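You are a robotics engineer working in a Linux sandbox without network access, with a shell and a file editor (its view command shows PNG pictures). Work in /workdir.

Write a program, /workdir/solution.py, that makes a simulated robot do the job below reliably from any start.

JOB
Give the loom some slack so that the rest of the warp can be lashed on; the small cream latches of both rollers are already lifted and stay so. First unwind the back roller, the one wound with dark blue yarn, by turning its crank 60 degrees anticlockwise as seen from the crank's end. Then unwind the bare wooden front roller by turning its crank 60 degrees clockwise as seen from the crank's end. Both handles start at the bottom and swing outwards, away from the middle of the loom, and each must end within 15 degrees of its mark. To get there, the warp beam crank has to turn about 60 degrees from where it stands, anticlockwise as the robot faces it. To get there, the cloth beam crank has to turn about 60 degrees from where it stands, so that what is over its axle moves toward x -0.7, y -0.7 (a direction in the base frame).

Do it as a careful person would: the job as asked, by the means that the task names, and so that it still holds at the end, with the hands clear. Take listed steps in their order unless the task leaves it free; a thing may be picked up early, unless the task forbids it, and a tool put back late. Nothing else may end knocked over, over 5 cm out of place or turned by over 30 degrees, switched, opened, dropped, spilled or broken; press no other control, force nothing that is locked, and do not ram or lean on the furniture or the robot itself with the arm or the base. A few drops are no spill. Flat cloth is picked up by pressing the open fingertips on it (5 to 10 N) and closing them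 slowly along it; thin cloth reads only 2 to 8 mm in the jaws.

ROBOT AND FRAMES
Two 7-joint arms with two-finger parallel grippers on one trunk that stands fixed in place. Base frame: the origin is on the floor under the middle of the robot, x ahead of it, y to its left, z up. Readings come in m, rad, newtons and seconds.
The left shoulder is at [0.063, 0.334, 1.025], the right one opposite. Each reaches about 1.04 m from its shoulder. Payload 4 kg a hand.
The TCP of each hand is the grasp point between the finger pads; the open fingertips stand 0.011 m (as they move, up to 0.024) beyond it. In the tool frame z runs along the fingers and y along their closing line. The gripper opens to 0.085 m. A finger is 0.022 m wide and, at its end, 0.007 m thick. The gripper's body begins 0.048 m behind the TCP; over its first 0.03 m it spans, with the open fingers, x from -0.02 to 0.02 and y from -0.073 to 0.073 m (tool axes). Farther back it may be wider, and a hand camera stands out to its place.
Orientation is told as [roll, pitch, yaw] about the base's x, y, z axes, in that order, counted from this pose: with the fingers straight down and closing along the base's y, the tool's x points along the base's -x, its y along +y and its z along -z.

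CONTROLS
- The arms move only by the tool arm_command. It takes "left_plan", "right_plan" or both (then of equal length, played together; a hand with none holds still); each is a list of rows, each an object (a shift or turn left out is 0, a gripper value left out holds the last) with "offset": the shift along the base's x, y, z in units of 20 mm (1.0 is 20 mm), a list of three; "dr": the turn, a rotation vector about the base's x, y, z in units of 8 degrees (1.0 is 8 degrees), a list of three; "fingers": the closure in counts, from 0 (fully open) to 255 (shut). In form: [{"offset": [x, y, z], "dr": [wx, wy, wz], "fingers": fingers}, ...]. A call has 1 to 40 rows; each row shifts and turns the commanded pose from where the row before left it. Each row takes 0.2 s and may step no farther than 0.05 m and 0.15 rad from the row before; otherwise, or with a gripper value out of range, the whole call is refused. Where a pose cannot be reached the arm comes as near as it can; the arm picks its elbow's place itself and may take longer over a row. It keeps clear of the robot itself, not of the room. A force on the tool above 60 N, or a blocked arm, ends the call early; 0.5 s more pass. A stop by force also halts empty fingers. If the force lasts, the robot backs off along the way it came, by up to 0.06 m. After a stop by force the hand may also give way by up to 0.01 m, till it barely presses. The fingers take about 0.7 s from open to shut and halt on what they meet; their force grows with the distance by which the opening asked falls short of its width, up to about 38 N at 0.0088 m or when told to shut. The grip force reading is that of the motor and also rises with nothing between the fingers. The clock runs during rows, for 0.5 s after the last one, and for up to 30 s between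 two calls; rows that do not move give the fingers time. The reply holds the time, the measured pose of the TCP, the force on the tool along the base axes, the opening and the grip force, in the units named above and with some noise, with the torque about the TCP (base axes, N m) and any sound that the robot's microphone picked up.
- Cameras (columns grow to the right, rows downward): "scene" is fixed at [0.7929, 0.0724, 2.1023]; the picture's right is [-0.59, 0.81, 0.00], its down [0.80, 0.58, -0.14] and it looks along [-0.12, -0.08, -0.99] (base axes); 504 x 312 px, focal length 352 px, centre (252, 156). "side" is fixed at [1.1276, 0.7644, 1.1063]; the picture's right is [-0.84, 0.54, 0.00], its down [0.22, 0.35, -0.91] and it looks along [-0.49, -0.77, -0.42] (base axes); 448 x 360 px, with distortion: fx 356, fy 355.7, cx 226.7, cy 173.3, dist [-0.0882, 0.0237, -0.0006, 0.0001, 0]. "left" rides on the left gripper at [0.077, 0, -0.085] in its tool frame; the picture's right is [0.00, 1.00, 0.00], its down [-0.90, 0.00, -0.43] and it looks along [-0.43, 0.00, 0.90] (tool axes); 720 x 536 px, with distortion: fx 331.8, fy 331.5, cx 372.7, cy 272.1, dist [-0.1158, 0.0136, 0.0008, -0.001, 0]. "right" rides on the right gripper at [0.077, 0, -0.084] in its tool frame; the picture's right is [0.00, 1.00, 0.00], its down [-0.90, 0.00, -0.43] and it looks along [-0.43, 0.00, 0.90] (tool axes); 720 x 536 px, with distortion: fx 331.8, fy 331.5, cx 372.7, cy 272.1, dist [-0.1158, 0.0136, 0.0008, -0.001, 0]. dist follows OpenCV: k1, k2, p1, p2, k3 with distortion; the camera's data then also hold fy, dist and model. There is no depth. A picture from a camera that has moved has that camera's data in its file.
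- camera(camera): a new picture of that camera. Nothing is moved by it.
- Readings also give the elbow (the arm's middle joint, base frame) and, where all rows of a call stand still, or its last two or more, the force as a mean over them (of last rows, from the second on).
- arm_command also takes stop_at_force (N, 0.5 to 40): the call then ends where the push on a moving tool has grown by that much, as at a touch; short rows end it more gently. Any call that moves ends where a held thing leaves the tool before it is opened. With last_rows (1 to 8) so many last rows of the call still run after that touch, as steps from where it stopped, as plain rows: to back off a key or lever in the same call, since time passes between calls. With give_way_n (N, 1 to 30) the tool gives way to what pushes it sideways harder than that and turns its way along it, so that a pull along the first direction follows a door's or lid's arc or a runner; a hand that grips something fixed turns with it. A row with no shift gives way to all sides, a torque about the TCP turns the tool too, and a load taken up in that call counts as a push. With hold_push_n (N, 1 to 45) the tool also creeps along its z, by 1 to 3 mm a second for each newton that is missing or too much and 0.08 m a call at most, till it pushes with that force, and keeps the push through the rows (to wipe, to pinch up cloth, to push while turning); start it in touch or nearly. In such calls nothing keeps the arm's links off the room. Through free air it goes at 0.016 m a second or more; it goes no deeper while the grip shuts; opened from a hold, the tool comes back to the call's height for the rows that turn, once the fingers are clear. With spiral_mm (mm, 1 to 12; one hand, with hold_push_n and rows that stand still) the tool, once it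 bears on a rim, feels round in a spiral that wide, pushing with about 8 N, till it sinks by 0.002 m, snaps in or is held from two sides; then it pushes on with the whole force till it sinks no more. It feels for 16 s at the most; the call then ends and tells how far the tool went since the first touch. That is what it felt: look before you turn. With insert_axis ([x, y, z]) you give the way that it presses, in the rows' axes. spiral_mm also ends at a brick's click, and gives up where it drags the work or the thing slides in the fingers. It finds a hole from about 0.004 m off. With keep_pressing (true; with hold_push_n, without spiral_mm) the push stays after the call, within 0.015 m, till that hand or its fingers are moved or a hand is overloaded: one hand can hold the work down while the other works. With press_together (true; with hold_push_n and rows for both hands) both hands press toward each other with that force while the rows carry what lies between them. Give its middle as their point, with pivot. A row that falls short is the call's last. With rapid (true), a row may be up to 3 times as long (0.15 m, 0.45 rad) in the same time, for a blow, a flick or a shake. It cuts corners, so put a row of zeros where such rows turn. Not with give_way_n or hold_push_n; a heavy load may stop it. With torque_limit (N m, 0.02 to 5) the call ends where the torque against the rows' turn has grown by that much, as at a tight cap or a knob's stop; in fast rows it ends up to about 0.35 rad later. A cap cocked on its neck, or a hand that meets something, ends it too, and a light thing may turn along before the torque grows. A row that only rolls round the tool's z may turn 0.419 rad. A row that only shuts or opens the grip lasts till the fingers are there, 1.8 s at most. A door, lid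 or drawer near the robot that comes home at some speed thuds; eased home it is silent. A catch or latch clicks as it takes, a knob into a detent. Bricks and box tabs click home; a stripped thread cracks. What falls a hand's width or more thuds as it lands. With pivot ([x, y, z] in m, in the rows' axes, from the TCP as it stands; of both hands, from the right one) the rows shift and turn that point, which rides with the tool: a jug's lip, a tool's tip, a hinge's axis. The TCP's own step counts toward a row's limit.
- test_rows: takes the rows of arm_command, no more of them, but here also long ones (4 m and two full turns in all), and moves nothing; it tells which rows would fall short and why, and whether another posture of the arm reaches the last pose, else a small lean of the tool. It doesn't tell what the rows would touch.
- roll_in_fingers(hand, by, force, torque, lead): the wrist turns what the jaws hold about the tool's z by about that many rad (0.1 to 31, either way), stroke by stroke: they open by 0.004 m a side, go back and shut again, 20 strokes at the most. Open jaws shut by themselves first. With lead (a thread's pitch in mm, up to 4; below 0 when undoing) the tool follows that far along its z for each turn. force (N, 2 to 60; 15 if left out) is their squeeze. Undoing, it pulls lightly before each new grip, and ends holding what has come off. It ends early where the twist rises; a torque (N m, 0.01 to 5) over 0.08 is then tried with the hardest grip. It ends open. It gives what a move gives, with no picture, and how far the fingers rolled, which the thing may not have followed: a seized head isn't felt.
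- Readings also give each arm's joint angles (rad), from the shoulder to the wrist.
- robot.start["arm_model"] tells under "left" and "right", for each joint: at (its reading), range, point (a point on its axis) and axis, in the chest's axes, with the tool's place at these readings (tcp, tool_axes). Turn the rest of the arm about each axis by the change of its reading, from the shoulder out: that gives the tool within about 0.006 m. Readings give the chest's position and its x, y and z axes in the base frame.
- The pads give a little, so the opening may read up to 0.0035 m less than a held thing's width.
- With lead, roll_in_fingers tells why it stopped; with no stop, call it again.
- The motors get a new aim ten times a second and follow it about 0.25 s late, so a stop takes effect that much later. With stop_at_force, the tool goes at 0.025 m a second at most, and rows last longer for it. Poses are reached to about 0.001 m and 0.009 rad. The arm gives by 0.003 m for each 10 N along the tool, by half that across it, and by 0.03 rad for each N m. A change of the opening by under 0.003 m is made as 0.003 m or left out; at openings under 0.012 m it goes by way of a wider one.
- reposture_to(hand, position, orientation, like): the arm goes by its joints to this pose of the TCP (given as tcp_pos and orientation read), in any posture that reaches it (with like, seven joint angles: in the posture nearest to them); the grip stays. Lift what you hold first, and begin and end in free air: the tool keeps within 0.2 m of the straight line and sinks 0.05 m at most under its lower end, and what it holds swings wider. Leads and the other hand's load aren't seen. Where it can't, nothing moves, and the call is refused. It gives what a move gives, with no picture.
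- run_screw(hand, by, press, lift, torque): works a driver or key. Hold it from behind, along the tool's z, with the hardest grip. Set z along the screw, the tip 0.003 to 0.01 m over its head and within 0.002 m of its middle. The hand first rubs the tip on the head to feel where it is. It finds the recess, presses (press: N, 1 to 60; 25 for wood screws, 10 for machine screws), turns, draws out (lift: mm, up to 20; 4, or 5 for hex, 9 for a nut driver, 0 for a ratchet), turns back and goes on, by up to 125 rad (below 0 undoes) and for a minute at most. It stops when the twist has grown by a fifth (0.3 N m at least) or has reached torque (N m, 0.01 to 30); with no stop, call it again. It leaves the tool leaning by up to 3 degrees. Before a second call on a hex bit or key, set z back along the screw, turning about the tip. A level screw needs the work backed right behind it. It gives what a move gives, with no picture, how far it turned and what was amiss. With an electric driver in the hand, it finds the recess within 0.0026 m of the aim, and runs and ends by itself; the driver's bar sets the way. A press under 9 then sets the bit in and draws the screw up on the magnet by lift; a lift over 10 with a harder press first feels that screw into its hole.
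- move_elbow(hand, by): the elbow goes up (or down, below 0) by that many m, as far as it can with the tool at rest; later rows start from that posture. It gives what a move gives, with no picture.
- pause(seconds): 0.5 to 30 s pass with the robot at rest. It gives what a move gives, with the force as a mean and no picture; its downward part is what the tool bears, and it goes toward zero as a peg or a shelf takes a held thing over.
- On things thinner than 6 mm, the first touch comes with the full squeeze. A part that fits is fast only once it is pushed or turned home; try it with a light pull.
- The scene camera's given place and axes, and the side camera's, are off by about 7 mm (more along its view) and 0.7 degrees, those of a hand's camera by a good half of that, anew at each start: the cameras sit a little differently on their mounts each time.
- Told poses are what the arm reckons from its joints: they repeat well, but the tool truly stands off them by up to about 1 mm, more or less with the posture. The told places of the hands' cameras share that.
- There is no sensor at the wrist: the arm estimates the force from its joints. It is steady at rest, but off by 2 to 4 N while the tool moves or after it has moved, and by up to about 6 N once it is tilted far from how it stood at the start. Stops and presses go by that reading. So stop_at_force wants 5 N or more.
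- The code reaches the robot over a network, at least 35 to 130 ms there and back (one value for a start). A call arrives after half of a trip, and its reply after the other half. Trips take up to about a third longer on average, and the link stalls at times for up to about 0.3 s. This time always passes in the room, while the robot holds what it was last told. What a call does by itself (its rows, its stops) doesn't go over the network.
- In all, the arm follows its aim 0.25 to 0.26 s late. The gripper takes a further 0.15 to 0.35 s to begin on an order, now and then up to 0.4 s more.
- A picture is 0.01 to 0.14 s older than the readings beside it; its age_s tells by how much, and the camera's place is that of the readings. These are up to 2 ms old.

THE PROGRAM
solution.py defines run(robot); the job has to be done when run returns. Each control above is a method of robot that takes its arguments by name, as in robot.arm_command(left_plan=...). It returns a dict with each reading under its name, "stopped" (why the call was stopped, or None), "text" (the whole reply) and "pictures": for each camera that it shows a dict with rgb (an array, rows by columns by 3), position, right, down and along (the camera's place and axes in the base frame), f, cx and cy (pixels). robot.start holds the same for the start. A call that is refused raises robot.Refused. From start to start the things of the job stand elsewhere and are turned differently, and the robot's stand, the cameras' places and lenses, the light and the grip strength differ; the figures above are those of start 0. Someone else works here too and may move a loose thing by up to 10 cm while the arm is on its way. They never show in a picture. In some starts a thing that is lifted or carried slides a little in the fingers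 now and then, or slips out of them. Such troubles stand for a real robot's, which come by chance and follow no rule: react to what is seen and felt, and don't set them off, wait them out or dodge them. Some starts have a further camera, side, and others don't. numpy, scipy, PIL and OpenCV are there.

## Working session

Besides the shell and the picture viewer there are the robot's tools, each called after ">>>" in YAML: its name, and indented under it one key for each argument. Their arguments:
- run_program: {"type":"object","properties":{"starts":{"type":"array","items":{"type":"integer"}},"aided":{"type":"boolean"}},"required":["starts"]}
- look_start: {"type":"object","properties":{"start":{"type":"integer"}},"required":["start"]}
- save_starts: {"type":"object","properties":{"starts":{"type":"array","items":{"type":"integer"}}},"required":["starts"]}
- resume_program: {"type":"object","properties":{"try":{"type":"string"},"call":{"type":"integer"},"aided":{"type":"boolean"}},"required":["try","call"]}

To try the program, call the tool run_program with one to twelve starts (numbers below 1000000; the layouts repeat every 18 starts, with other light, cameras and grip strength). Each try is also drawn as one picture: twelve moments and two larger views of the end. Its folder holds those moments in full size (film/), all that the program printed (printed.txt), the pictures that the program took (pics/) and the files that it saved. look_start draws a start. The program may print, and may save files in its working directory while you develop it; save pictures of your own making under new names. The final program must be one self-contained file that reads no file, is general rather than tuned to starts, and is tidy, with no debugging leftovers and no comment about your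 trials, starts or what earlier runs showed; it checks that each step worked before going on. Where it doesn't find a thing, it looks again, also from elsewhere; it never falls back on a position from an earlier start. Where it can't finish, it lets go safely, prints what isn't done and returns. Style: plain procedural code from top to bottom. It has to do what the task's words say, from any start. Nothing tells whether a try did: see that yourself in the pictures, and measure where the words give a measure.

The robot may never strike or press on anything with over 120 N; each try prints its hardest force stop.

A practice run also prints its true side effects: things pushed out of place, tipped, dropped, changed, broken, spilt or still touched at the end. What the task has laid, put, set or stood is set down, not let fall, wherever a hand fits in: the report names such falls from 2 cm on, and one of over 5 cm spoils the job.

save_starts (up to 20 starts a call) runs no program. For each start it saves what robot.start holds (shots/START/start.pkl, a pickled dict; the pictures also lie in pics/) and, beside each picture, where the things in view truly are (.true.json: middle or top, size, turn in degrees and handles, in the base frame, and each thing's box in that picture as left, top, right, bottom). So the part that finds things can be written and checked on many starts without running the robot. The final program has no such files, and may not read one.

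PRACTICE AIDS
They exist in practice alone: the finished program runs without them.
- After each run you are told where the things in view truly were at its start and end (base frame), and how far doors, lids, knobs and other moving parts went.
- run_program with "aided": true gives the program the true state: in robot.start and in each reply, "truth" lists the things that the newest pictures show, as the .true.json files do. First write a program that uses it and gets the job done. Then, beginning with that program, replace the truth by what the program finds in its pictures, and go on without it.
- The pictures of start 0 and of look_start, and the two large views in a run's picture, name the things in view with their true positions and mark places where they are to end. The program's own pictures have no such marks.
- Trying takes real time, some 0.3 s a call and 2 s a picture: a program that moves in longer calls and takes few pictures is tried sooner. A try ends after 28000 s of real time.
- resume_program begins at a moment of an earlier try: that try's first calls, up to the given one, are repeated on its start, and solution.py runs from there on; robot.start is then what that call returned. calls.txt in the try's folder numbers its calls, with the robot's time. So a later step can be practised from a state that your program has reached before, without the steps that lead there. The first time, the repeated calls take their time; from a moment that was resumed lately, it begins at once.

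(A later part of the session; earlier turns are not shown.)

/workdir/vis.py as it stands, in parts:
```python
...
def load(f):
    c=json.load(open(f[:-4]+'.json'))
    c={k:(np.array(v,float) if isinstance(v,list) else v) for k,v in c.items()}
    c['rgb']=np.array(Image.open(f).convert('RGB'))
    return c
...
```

View /workdir/m0.png

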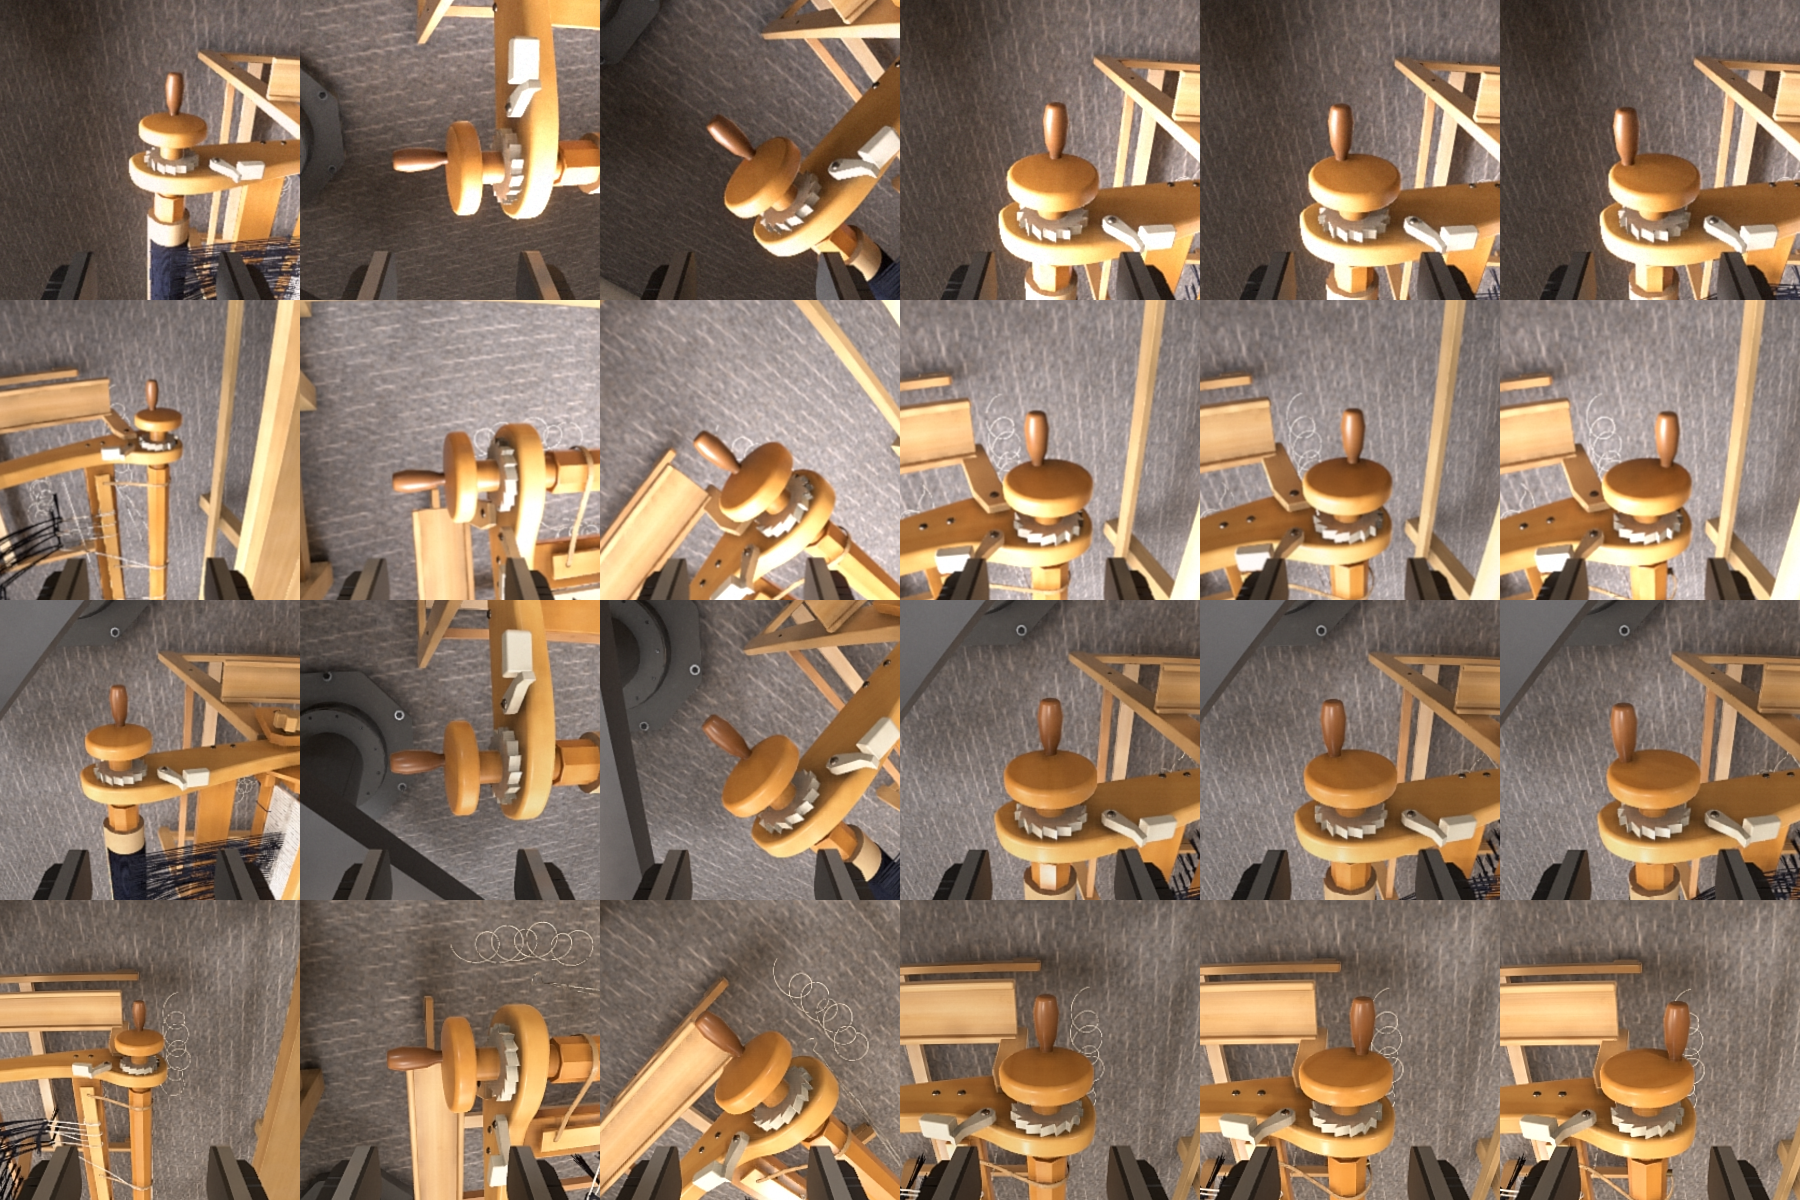

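```bash
cd /workdir; cat > fit.py <<'E'
import numpy as np, cv2, pickle, glob, sys
from scipy.optimize import least_squares
from scipy.spatial.transform import Rotation
from PIL import Image
np.set_printoptions(precision=1,suppress=True,linewidth=200)
UP=np.array([0,0,1.])
THROW=0.024
DISC=[(0.0,0.032),(-0.001,0.0341),(-0.003,0.035),(-0.013,0.035),(-0.015,0.0341),(-0.016,0.032)]
HANDLE=[(0.004,0.005),(0.010,0.007),(0.018,0.0087),(0.029,0.0093),(0.038,0.0085),(0.043,0.007),(0.044,0.005)]
def turn(axis,deg): return Rotation.from_rotvec(np.radians(deg)*np.asarray(axis,float)).as_matrix()
def project(pic,points,mount=np.zeros(6)):
    axes=np.stack([pic['right'],pic['down'],pic['along']])
    q=((points-pic['position'])@axes.T-mount[:3])@turn(mount[3:],1)
    x,y=q[...,0]/q[...,2],q[...,1]/q[...,2]
    k1,k2,p1,p2,k3=pic.get('dist',np.zeros(5))
    r=x*x+y*y;g=1+r*(k1+r*(k2+r*k3))
    return np.stack([pic['cx']+pic['f']*(x*g+2*p1*x*y+p2*(r+2*x*x)),pic['cy']+pic.get('fy',pic['f'])*(y*g+p1*(r+2*y*y)+2*p2*x*y)],-1)
def sample(img,px):
    px=px.astype(np.float32)
    return cv2.remap(img,px[...,0],px[...,1],cv2.INTER_LINEAR,borderMode=cv2.BORDER_REPLICATE)
def place(x,local,on_handle):
    a=np.radians(x[4])
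    local=local+np.outer(on_handle,[0,THROW*np.sin(a),-THROW*np.cos(a)])
    return x[:3]+local@turn(UP,x[3]).T
def outline(pic,x):
    ring=np.linspace(0,2*np.pi,72,endpoint=False)
    out=[];hulls=[]
    for on_handle,profile,n in ((0,DISC,60),(1,HANDLE,40)):
        pts=np.array([(a,r*np.cos(t),r*np.sin(t)) for a,r in profile for t in ring])
        px=project(pic,place(x,pts,np.full(len(pts),on_handle)),x[5:]).astype(np.float32)
        h=cv2.convexHull(px,returnPoints=False)[:,0]; h=np.append(h,h[0])
        hulls.append(px[h])
        s=np.append(0,np.cumsum(np.linalg.norm(np.diff(px[h],axis=0),axis=1)))
        at=np.linspace(0,s[-1],n,endpoint=False)
        f=lambda V,at:np.stack([np.interp(at%s[-1],s,c) for c in V[h].T],1)
        t=f(px,at+1)-f(px,at-1); t/=np.linalg.norm(t,axis=1,keepdims=True)
        out.append(np.column_stack([f(pts,at),np.full(n,on_handle),t[:,1],-t[:,0],f(px,at)]))
    disc,handle=out
    disc=disc[[cv2.pointPolygonTest(hulls[1],tuple(p),True)<-2 for p in disc[:,6:]]]
    handle=handle[handle[:,0]>0.008]
    o=np.vstack([disc,handle])
    return o[:,:3],o[:,3],o[:,4:6]
def warmth(pic):
    rgb=cv2.GaussianBlur(pic['rgb'].astype(np.float32),(0,0),1.0)+12
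    return np.log(rgb[...,0]/rgb[...,2])
def contrast(w,px,normal):
    return np.clip((sample(w,px-2*normal)-sample(w,px+2*normal))/0.25,-1,1)
def search(pic,x,span):
    local,on,normal=outline(pic,x)
    g=np.arange(-span,span+1e-6,0.002)
    shifts=np.array([(a,b,0) for a in g for b in g])
    c=contrast(warmth(pic),project(pic,place(x,local,on)+shifts[:,None],x[5:]),normal)
    score=(c[:,on==0].mean(1)+c[:,on==1].mean(1))/2
    k=score.argmax(); x=x.copy(); x[:3]+=shifts[k]
    return x,score[k],score[np.linalg.norm(shifts-shifts[k],axis=1)>0.012].max()
def scan(pic,x):
    w=warmth(pic);res=[]
    for a in range(-120,121,3):
        y=x.copy();y[4]=a
        local,on,normal=outline(pic,y)
        res.append((contrast(w,project(pic,place(y,local,on),y[5:])[None],normal)[0,on==1].mean(),a))
    y=x.copy();y[4]=max(res)[1]
    return y,max(res)[0]
def edges(pic,x,reach):
    local,on,normal=outline(pic,x)
    px=project(pic,place(x,local,on),x[5:])
    lab=cv2.cvtColor(cv2.GaussianBlur(pic['rgb'].astype(np.float32)/255,(0,0),0.8),cv2.COLOR_RGB2Lab)*np.float32([0.6,1,1])
    steps=np.arange(-reach,reach+0.01,0.25)
    line=px[:,None]+steps[:,None]*normal[:,None]
    g=np.linalg.norm(sample(lab,line+normal[:,None])-sample(lab,line-normal[:,None]),axis=2)
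    k=(g*np.exp(-0.3*(steps/reach)**2)).argmax(1)
    ok=(k>0)&(k<len(steps)-1)&(g.max(1)>4)
    return local[ok],on[ok],normal[ok],(px+steps[k,None]*normal)[ok],len(ok)
def refine(pics,x,spread,reaches=(6,4,3,3),W=0.5,prior=None):
    prior=x.copy() if prior is None else prior
    for reach in reaches:
        found=[edges(p,x,reach) for p in pics]
        def misses(y): return np.concatenate([((project(p,place(y,l,o),y[5:])-e)*n).sum(1) for p,(l,o,n,e,_) in zip(pics,found)])
        def res(d):
            r=misses(prior+d*spread)
            return np.append(W*r/(1+(r/0.7)**2)**0.35,d)
        x=prior+least_squares(res,(x-prior)/spread).x*spread
    r=misses(x)
    return x,(np.abs(r)<1).sum()/sum(f[4] for f in found),r,found
FIRST=np.array([0.02,0.02,0.002,1.5,3,.004,.004,.005,.4,.4,.4])
AGAIN=np.array([.001,.001,.001,.3,30]+[1e-6]*6)
def draw(pic,x):
    local,on,normal=outline(pic,x); px=project(pic,place(x,local,on),x[5:])
    c=px.mean(0).astype(int)-70
    im=cv2.resize(pic['rgb'][c[1]:c[1]+140,c[0]:c[0]+140],None,fx=3,fy=3,interpolation=cv2.INTER_CUBIC)
    for p in (px-c)*3+1: cv2.circle(im,tuple(np.rint(p).astype(int)),1,(0,255,255),-1)
    return im
if __name__=='__main__':
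  rng=np.random.default_rng(0);ims=[];R=[]
  for f in sorted(glob.glob('runs/*/log.pkl')):
    L=pickle.load(open(f,'rb'))[1:]
    for k in (0,6):
        E=L[k:k+6];c=E[0]['c'];u=E[0]['u'];v=np.cross(-UP,u);yaw=np.degrees(np.arctan2(u[1],u[0]))
        x=np.zeros(11);x[:3]=c+np.append(rng.uniform(-.04,.04,2),0);x[3]=yaw+rng.normal()
        x,s,s2=search(E[0]['pic'],x,0.08)
        e0=(x[:3]-c)*1000
        pics=[e['pic'] for e in E[1:4]]
        xs=[search(p,x,0.016) for p in pics]
        # start from each view's own best match
        x=xs[-1][0]
        x,q,r,found=refine(pics[-1:],x,FIRST)
        x,q,r,found=refine(pics[-2:],x,FIRST,reaches=(10,6,3),prior=np.r_[x[:2],c[2],yaw,np.zeros(7)])
        x,q,r,found=refine(pics,x,FIRST,reaches=(8,5,3,3),prior=np.r_[x[:2],c[2],yaw,np.zeros(7)])
        d=(x[:3]-c)*1000
        txt='%s far %.2f/%.2f %s near %s q %.2f d uvz %s yaw %.1f a %.1f mount %s %s'%(f[5:16],s,s2,e0[:2],' '.join('%.2f'%a[1] for a in xs),q,np.array([d@u,d@v,d[2]]),x[3]-yaw,x[4],x[5:8]*1000,x[8:])
        ims.append([draw(p,x) for p in pics])
        for e in E[4:]:
            y,s=scan(e['pic'],x); y,q,_,_=refine([e['pic']],y,AGAIN)
            txt+=' | %.2f %.2f err %.1f'%(s,q,abs(y[4])-abs(e['now']))
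        ims[-1].append(draw(e['pic'],y))
        print(txt)
  Image.fromarray(np.vstack([np.hstack(r) for r in ims[:3]])).save('m0.png')
E
time python3 fit.py
```

```text
007_start17 far 0.86/0.42 [-3.   3.6] near 0.88 0.80 0.80 q 0.96 d uvz [ 0.9  0.1 -1.7] yaw 0.5 a -0.4 mount [ 1.2  3.9 -8.8] [ 0.  -0.2 -0.1] | 1.00 1.00 err 1.5 | 1.00 0.99 err 3.4
007_start17 far 0.89/0.53 [-6.7 -0.9] near 0.82 0.74 0.89 q 0.97 d uvz [ 1.2 -0.7 -1.4] yaw 0.3 a -0.5 mount [ 3.4  5.3 -5.6] [-0.  -0.1 -0.1] | 1.00 0.96 err 1.7 | 1.00 0.95 err 5.2
007_start27 far 0.83/0.46 [-3.5  0.4] near 0.76 0.76 0.76 q 0.94 d uvz [ 0.3 -0.4 -2.4] yaw 0.5 a -0.8 mount [  1.9   4.3 -13. ] [ 0.  -0.2 -0.1] | 1.00 0.99 err 1.4 | 1.00 0.99 err 3.3
007_start27 far 0.89/0.50 [ 4.8 -2.7] near 0.84 0.79 0.82 q 0.92 d uvz [1.4 0.1 0.8] yaw 0.1 a 0.1 mount [ 1.2 -5.6  0.8] [ 0.3 -0.3 -0. ] | 1.00 0.97 err 0.7 | 1.00 0.97 err 2.0
007_start3/ far 0.75/0.40 [ 4.6 -3.3] near 0.72 0.75 0.74 q 0.93 d uvz [ 0.2 -0.6 -2.4] yaw 0.2 a -0.6 mount [  2.2  -0.2 -16.4] [ 0.2 -0.2 -0.1] | 1.00 1.00 err 1.6 | 1.00 0.97 err 3.8
007_start3/ far 0.86/0.44 [ 4.1 -0.9] near 0.68 0.62 0.81 q 0.91 d uvz [-0.5 -1.  -1.7] yaw 0.1 a -0.8 mount [  0.1   0.1 -11.5] [ 0.2 -0.3 -0.1] | 1.00 0.93 err 2.0 | 0.98 0.95 err 5.2
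007_start4/ far 0.76/0.43 [-0.  -2.2] near 0.72 0.76 0.75 q 0.93 d uvz [-0.8  0.3 -1.8] yaw 0.0 a -0.3 mount [  0.2   2.1 -10.9] [ 0.1 -0.2 -0.1] | 0.99 0.93 err 0.9 | 0.95 0.95 err 3.9
007_start4/ far 0.81/0.44 [ 1.9 -6.4] near 0.68 0.69 0.73 q 0.87 d uvz [-0.5 -0.5 -2.5] yaw 0.1 a 0.9 mount [  2.8  -0.7 -16.6] [ 0.3 -0.2  0. ] | 1.00 1.00 err 0.3 | 1.00 0.94 err 1.7
007_start5/ far 0.77/0.42 [ 1.2 -3.3] near 0.72 0.74 0.72 q 0.92 d uvz [ 0.  -0.7 -2.2] yaw 0.2 a -1.1 mount [  2.7   2.5 -13.5] [ 0.1 -0.2 -0.1] | 1.00 0.97 err 1.2 | 1.00 0.95 err 3.2
007_start5/ far 0.84/0.48 [ 0.5 -1.2] near 0.77 0.65 0.87 q 0.82 d uvz [-0.  -0.4 -1.2] yaw 0.2 a -0.6 mount [ 0.7  2.  -6.7] [ 0.1 -0.2 -0.1] | 1.00 0.96 err 1.6 | 1.00 0.97 err 4.0
real	0m9.479s
user	0m9.700s
sys	0m0.370s
```

View /workdir/m0.png

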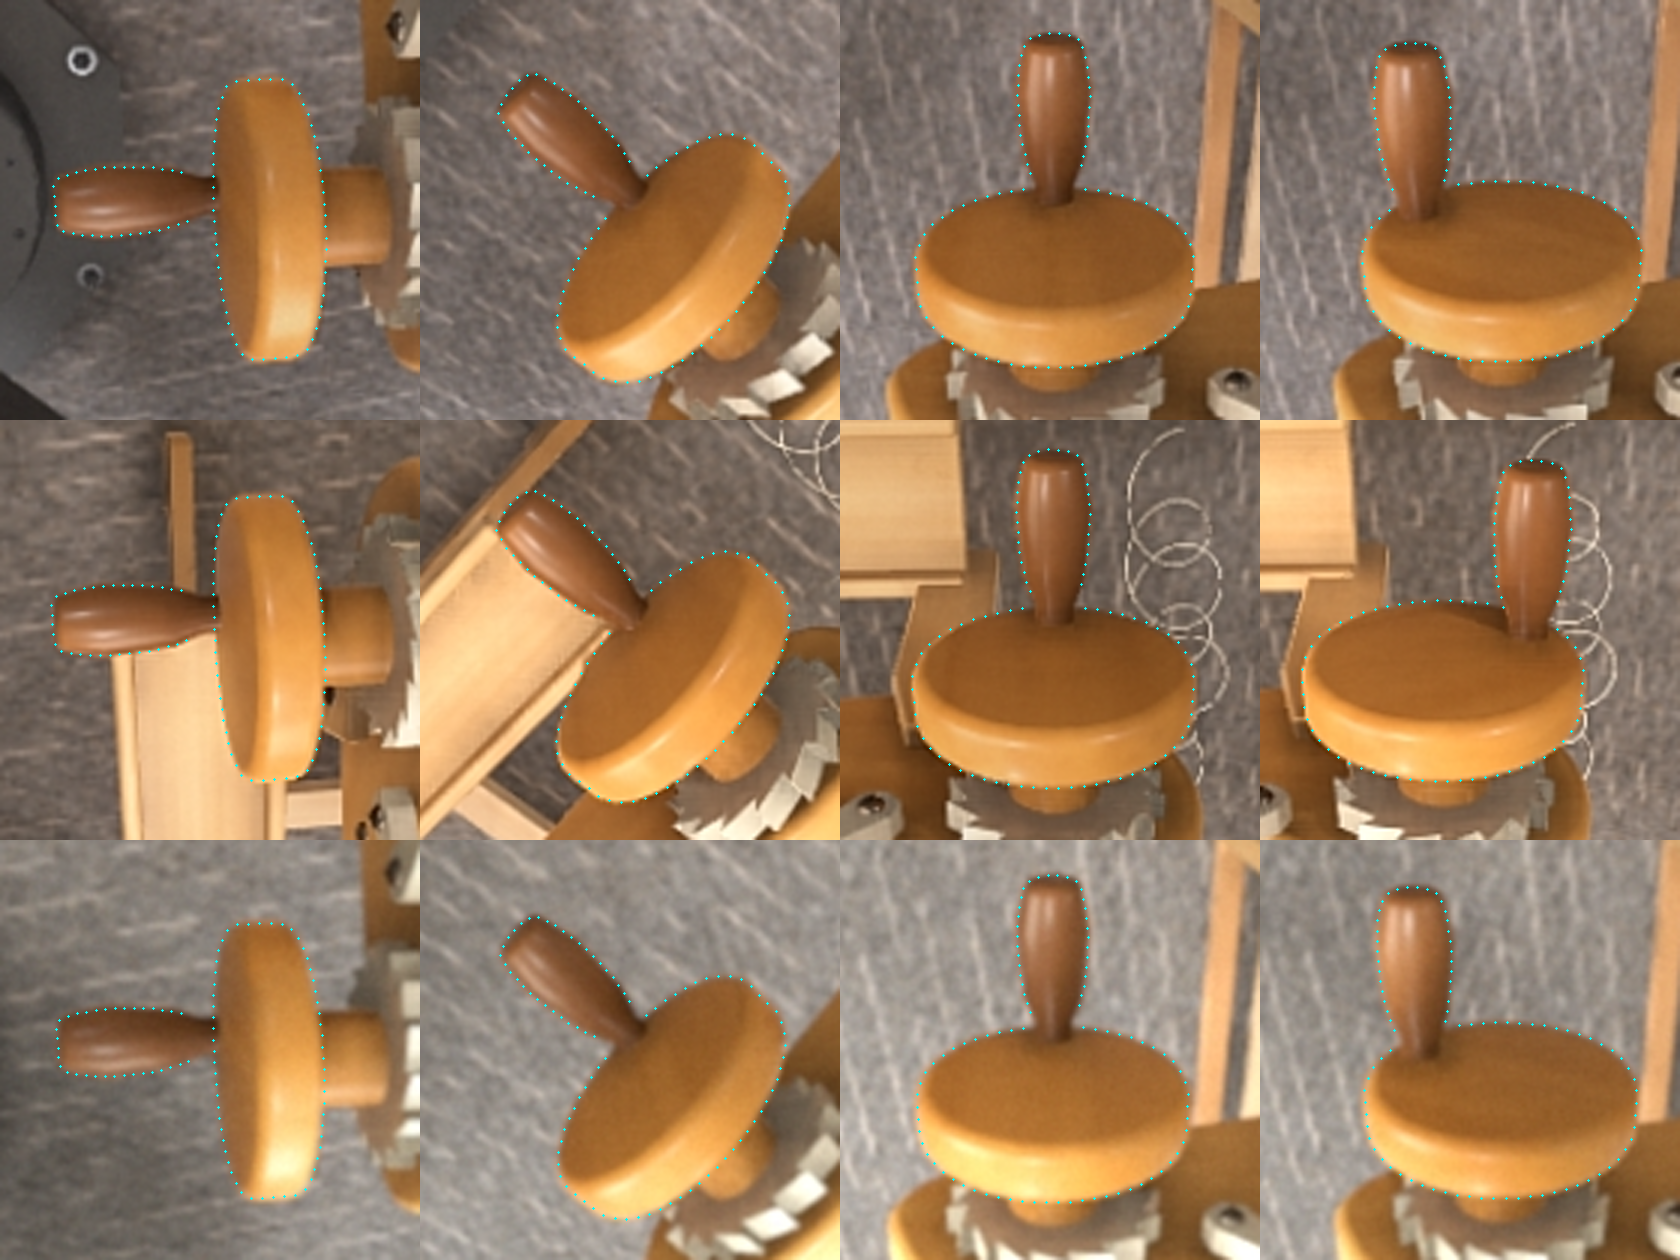

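```bash
cd /workdir; cat > shape.py <<'E'
import fit
from fit import *
np.set_printoptions(precision=2,suppress=True,linewidth=200)
sets=[]
for f in sorted(glob.glob('runs/*/log.pkl')):
    L=pickle.load(open(f,'rb'))[1:]
    for k in (0,6):
        E=L[k:k+6];c=E[0]['c'];u=E[0]['u'];yaw=np.degrees(np.arctan2(u[1],u[0]))
        ang=[abs(e['now'])*(1 if k==0 else -1) for e in E]
        x=np.r_[c,yaw,np.zeros(7)]
        x,_,_=search(E[3]['pic'],x,0.016)
        pics=[e['pic'] for e in E[1:4]]
        x=refine(pics[-1:],x,FIRST)[0]
        x=refine(pics[-2:],x,FIRST,reaches=(10,6,3),prior=np.r_[c,yaw,np.zeros(7)])[0]
        x=refine(pics,x,FIRST,reaches=(8,5,3),prior=np.r_[c,yaw,np.zeros(7)])[0]
        sets.append(dict(E=E,ang=ang,x=x,t=np.r_[c,yaw,np.zeros(7)]))
D0=np.array(DISC);H0=np.array(HANDLE)
# shape: disc radius add, disc thickness scale, handle length scale, handle radii add at 4 knots
kn=[0.004,0.016,0.030,0.044]
def morph(l,on,s):
    l=l.copy();r=np.hypot(l[:,1],l[:,2])
    dr=np.where(on==1,np.interp(l[:,0],kn,s[3:7]),s[0])*1e-3
    l[:,1:]*=((r+dr)/r)[:,None]
    l[:,0]*=np.where(on==1,1+s[2]/44,1+s[1]/16)
    return l
sp=np.array([.001,.001,.0005,.1,1e-6,.004,.004,.005,.4,.4,.4])
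for it in range(4):
    for S in sets:
        S['f']=[]
        for e,a in zip(S['E'],S['ang']):
            y=S['x'].copy();y[4]=a;S['f'].append(edges(e['pic'],y,4 if it==0 else 3))
    def res(p):
        out=[p[:7]/5]
        for i,S in enumerate(sets):
            d=p[7+11*i:18+11*i];y=S['t']+d*sp;out.append(d)
            for e,a,(l,o,n,px,_) in zip(S['E'],S['ang'],S['f']):
                y[4]=a
                r=((project(e['pic'],place(y,morph(l,o,p[:7]),o),y[5:])-px)*n).sum(1)
                out.append(0.3*r/(1+(r/0.7)**2)**0.35)
        return np.concatenate(out)
    p0=np.concatenate([np.zeros(7)]+[np.r_[((S['x']-S['t'])/sp)[:4],0,((S['x']-S['t'])/sp)[5:]] for S in sets])
    p=least_squares(res,p0,max_nfev=8).x
    for i,S in enumerate(sets): S['x']=S['t']+p[7+11*i:18+11*i]*sp
    m=lambda P,on:(lambda l:[(a,r) for a,r,_ in l])(morph(np.column_stack([np.array(P),np.zeros(len(P))]),np.full(len(P),on),p[:7]))
    fit.DISC=m(fit.DISC,0);fit.HANDLE=m(fit.HANDLE,1)
    print(p[:7]);
print(np.array(fit.DISC).T*1000);print(np.array(fit.HANDLE).T*1000)
for S in sets: print((S['x']-S['t'])[:3]*1000,S['x'][5:8]*1000,S['x'][8:])
E
time python3 shape.py
```

```text
[-1.33 -1.97 -1.95 -0.03 -0.45 -0.16 -0.3 ]
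[-0.03 -0.15 -0.03  0.16 -0.1   0.07 -0.09]
[-0.01 -0.01 -0.01  0.03 -0.02  0.02 -0.02]
[-0.   -0.01  0.    0.03 -0.02  0.    0.  ]
[[  0.    -0.87  -2.6  -11.27 -13.01 -13.88]
 [ 30.63  32.73  33.63  33.63  32.73  30.63]]
[[ 3.82  9.55 17.19 27.69 36.28 41.06 42.01]
 [ 5.19  6.82  8.17  9.18  8.26  6.64  4.61]]
[-0.46  0.48 -0.03] [0.23 2.38 2.02] [-0.1  -0.08  0.11]
[-0.73  0.15 -0.01] [2.2  3.67 4.92] [-0.11  0.11  0.11]
[-0.25 -0.16 -0.04] [ 0.85  2.77 -2.46] [-0.15 -0.02  0.04]
[-0.35  0.56  0.17] [ 0.92 -8.65 12.98] [-0.14 -0.25 -0.14]
[-0.14 -0.66 -0.06] [ 1.22 -1.84 -5.56] [-0.03  0.01 -0.02]
[ 0.57 -0.74  0.03] [-1.01 -1.88 -0.6 ] [-0.04 -0.02 -0.03]
[ 0.59 -0.2   0.01] [-1.91  1.   -0.67] [0.06 0.17 0.07]
[-0.55 -0.95 -0.13] [ 1.5  -2.15 -6.65] [0.11 0.02 0.23]
[ 0.   -0.48 -0.03] [ 1.84  0.97 -2.82] [-0.07 -0.02 -0.09]
[ 0.24 -0.28  0.04] [0.37 0.34 4.  ] [-0.   -0.17 -0.03]
real	0m22.196s
user	0m27.997s
sys	0m0.496s
```

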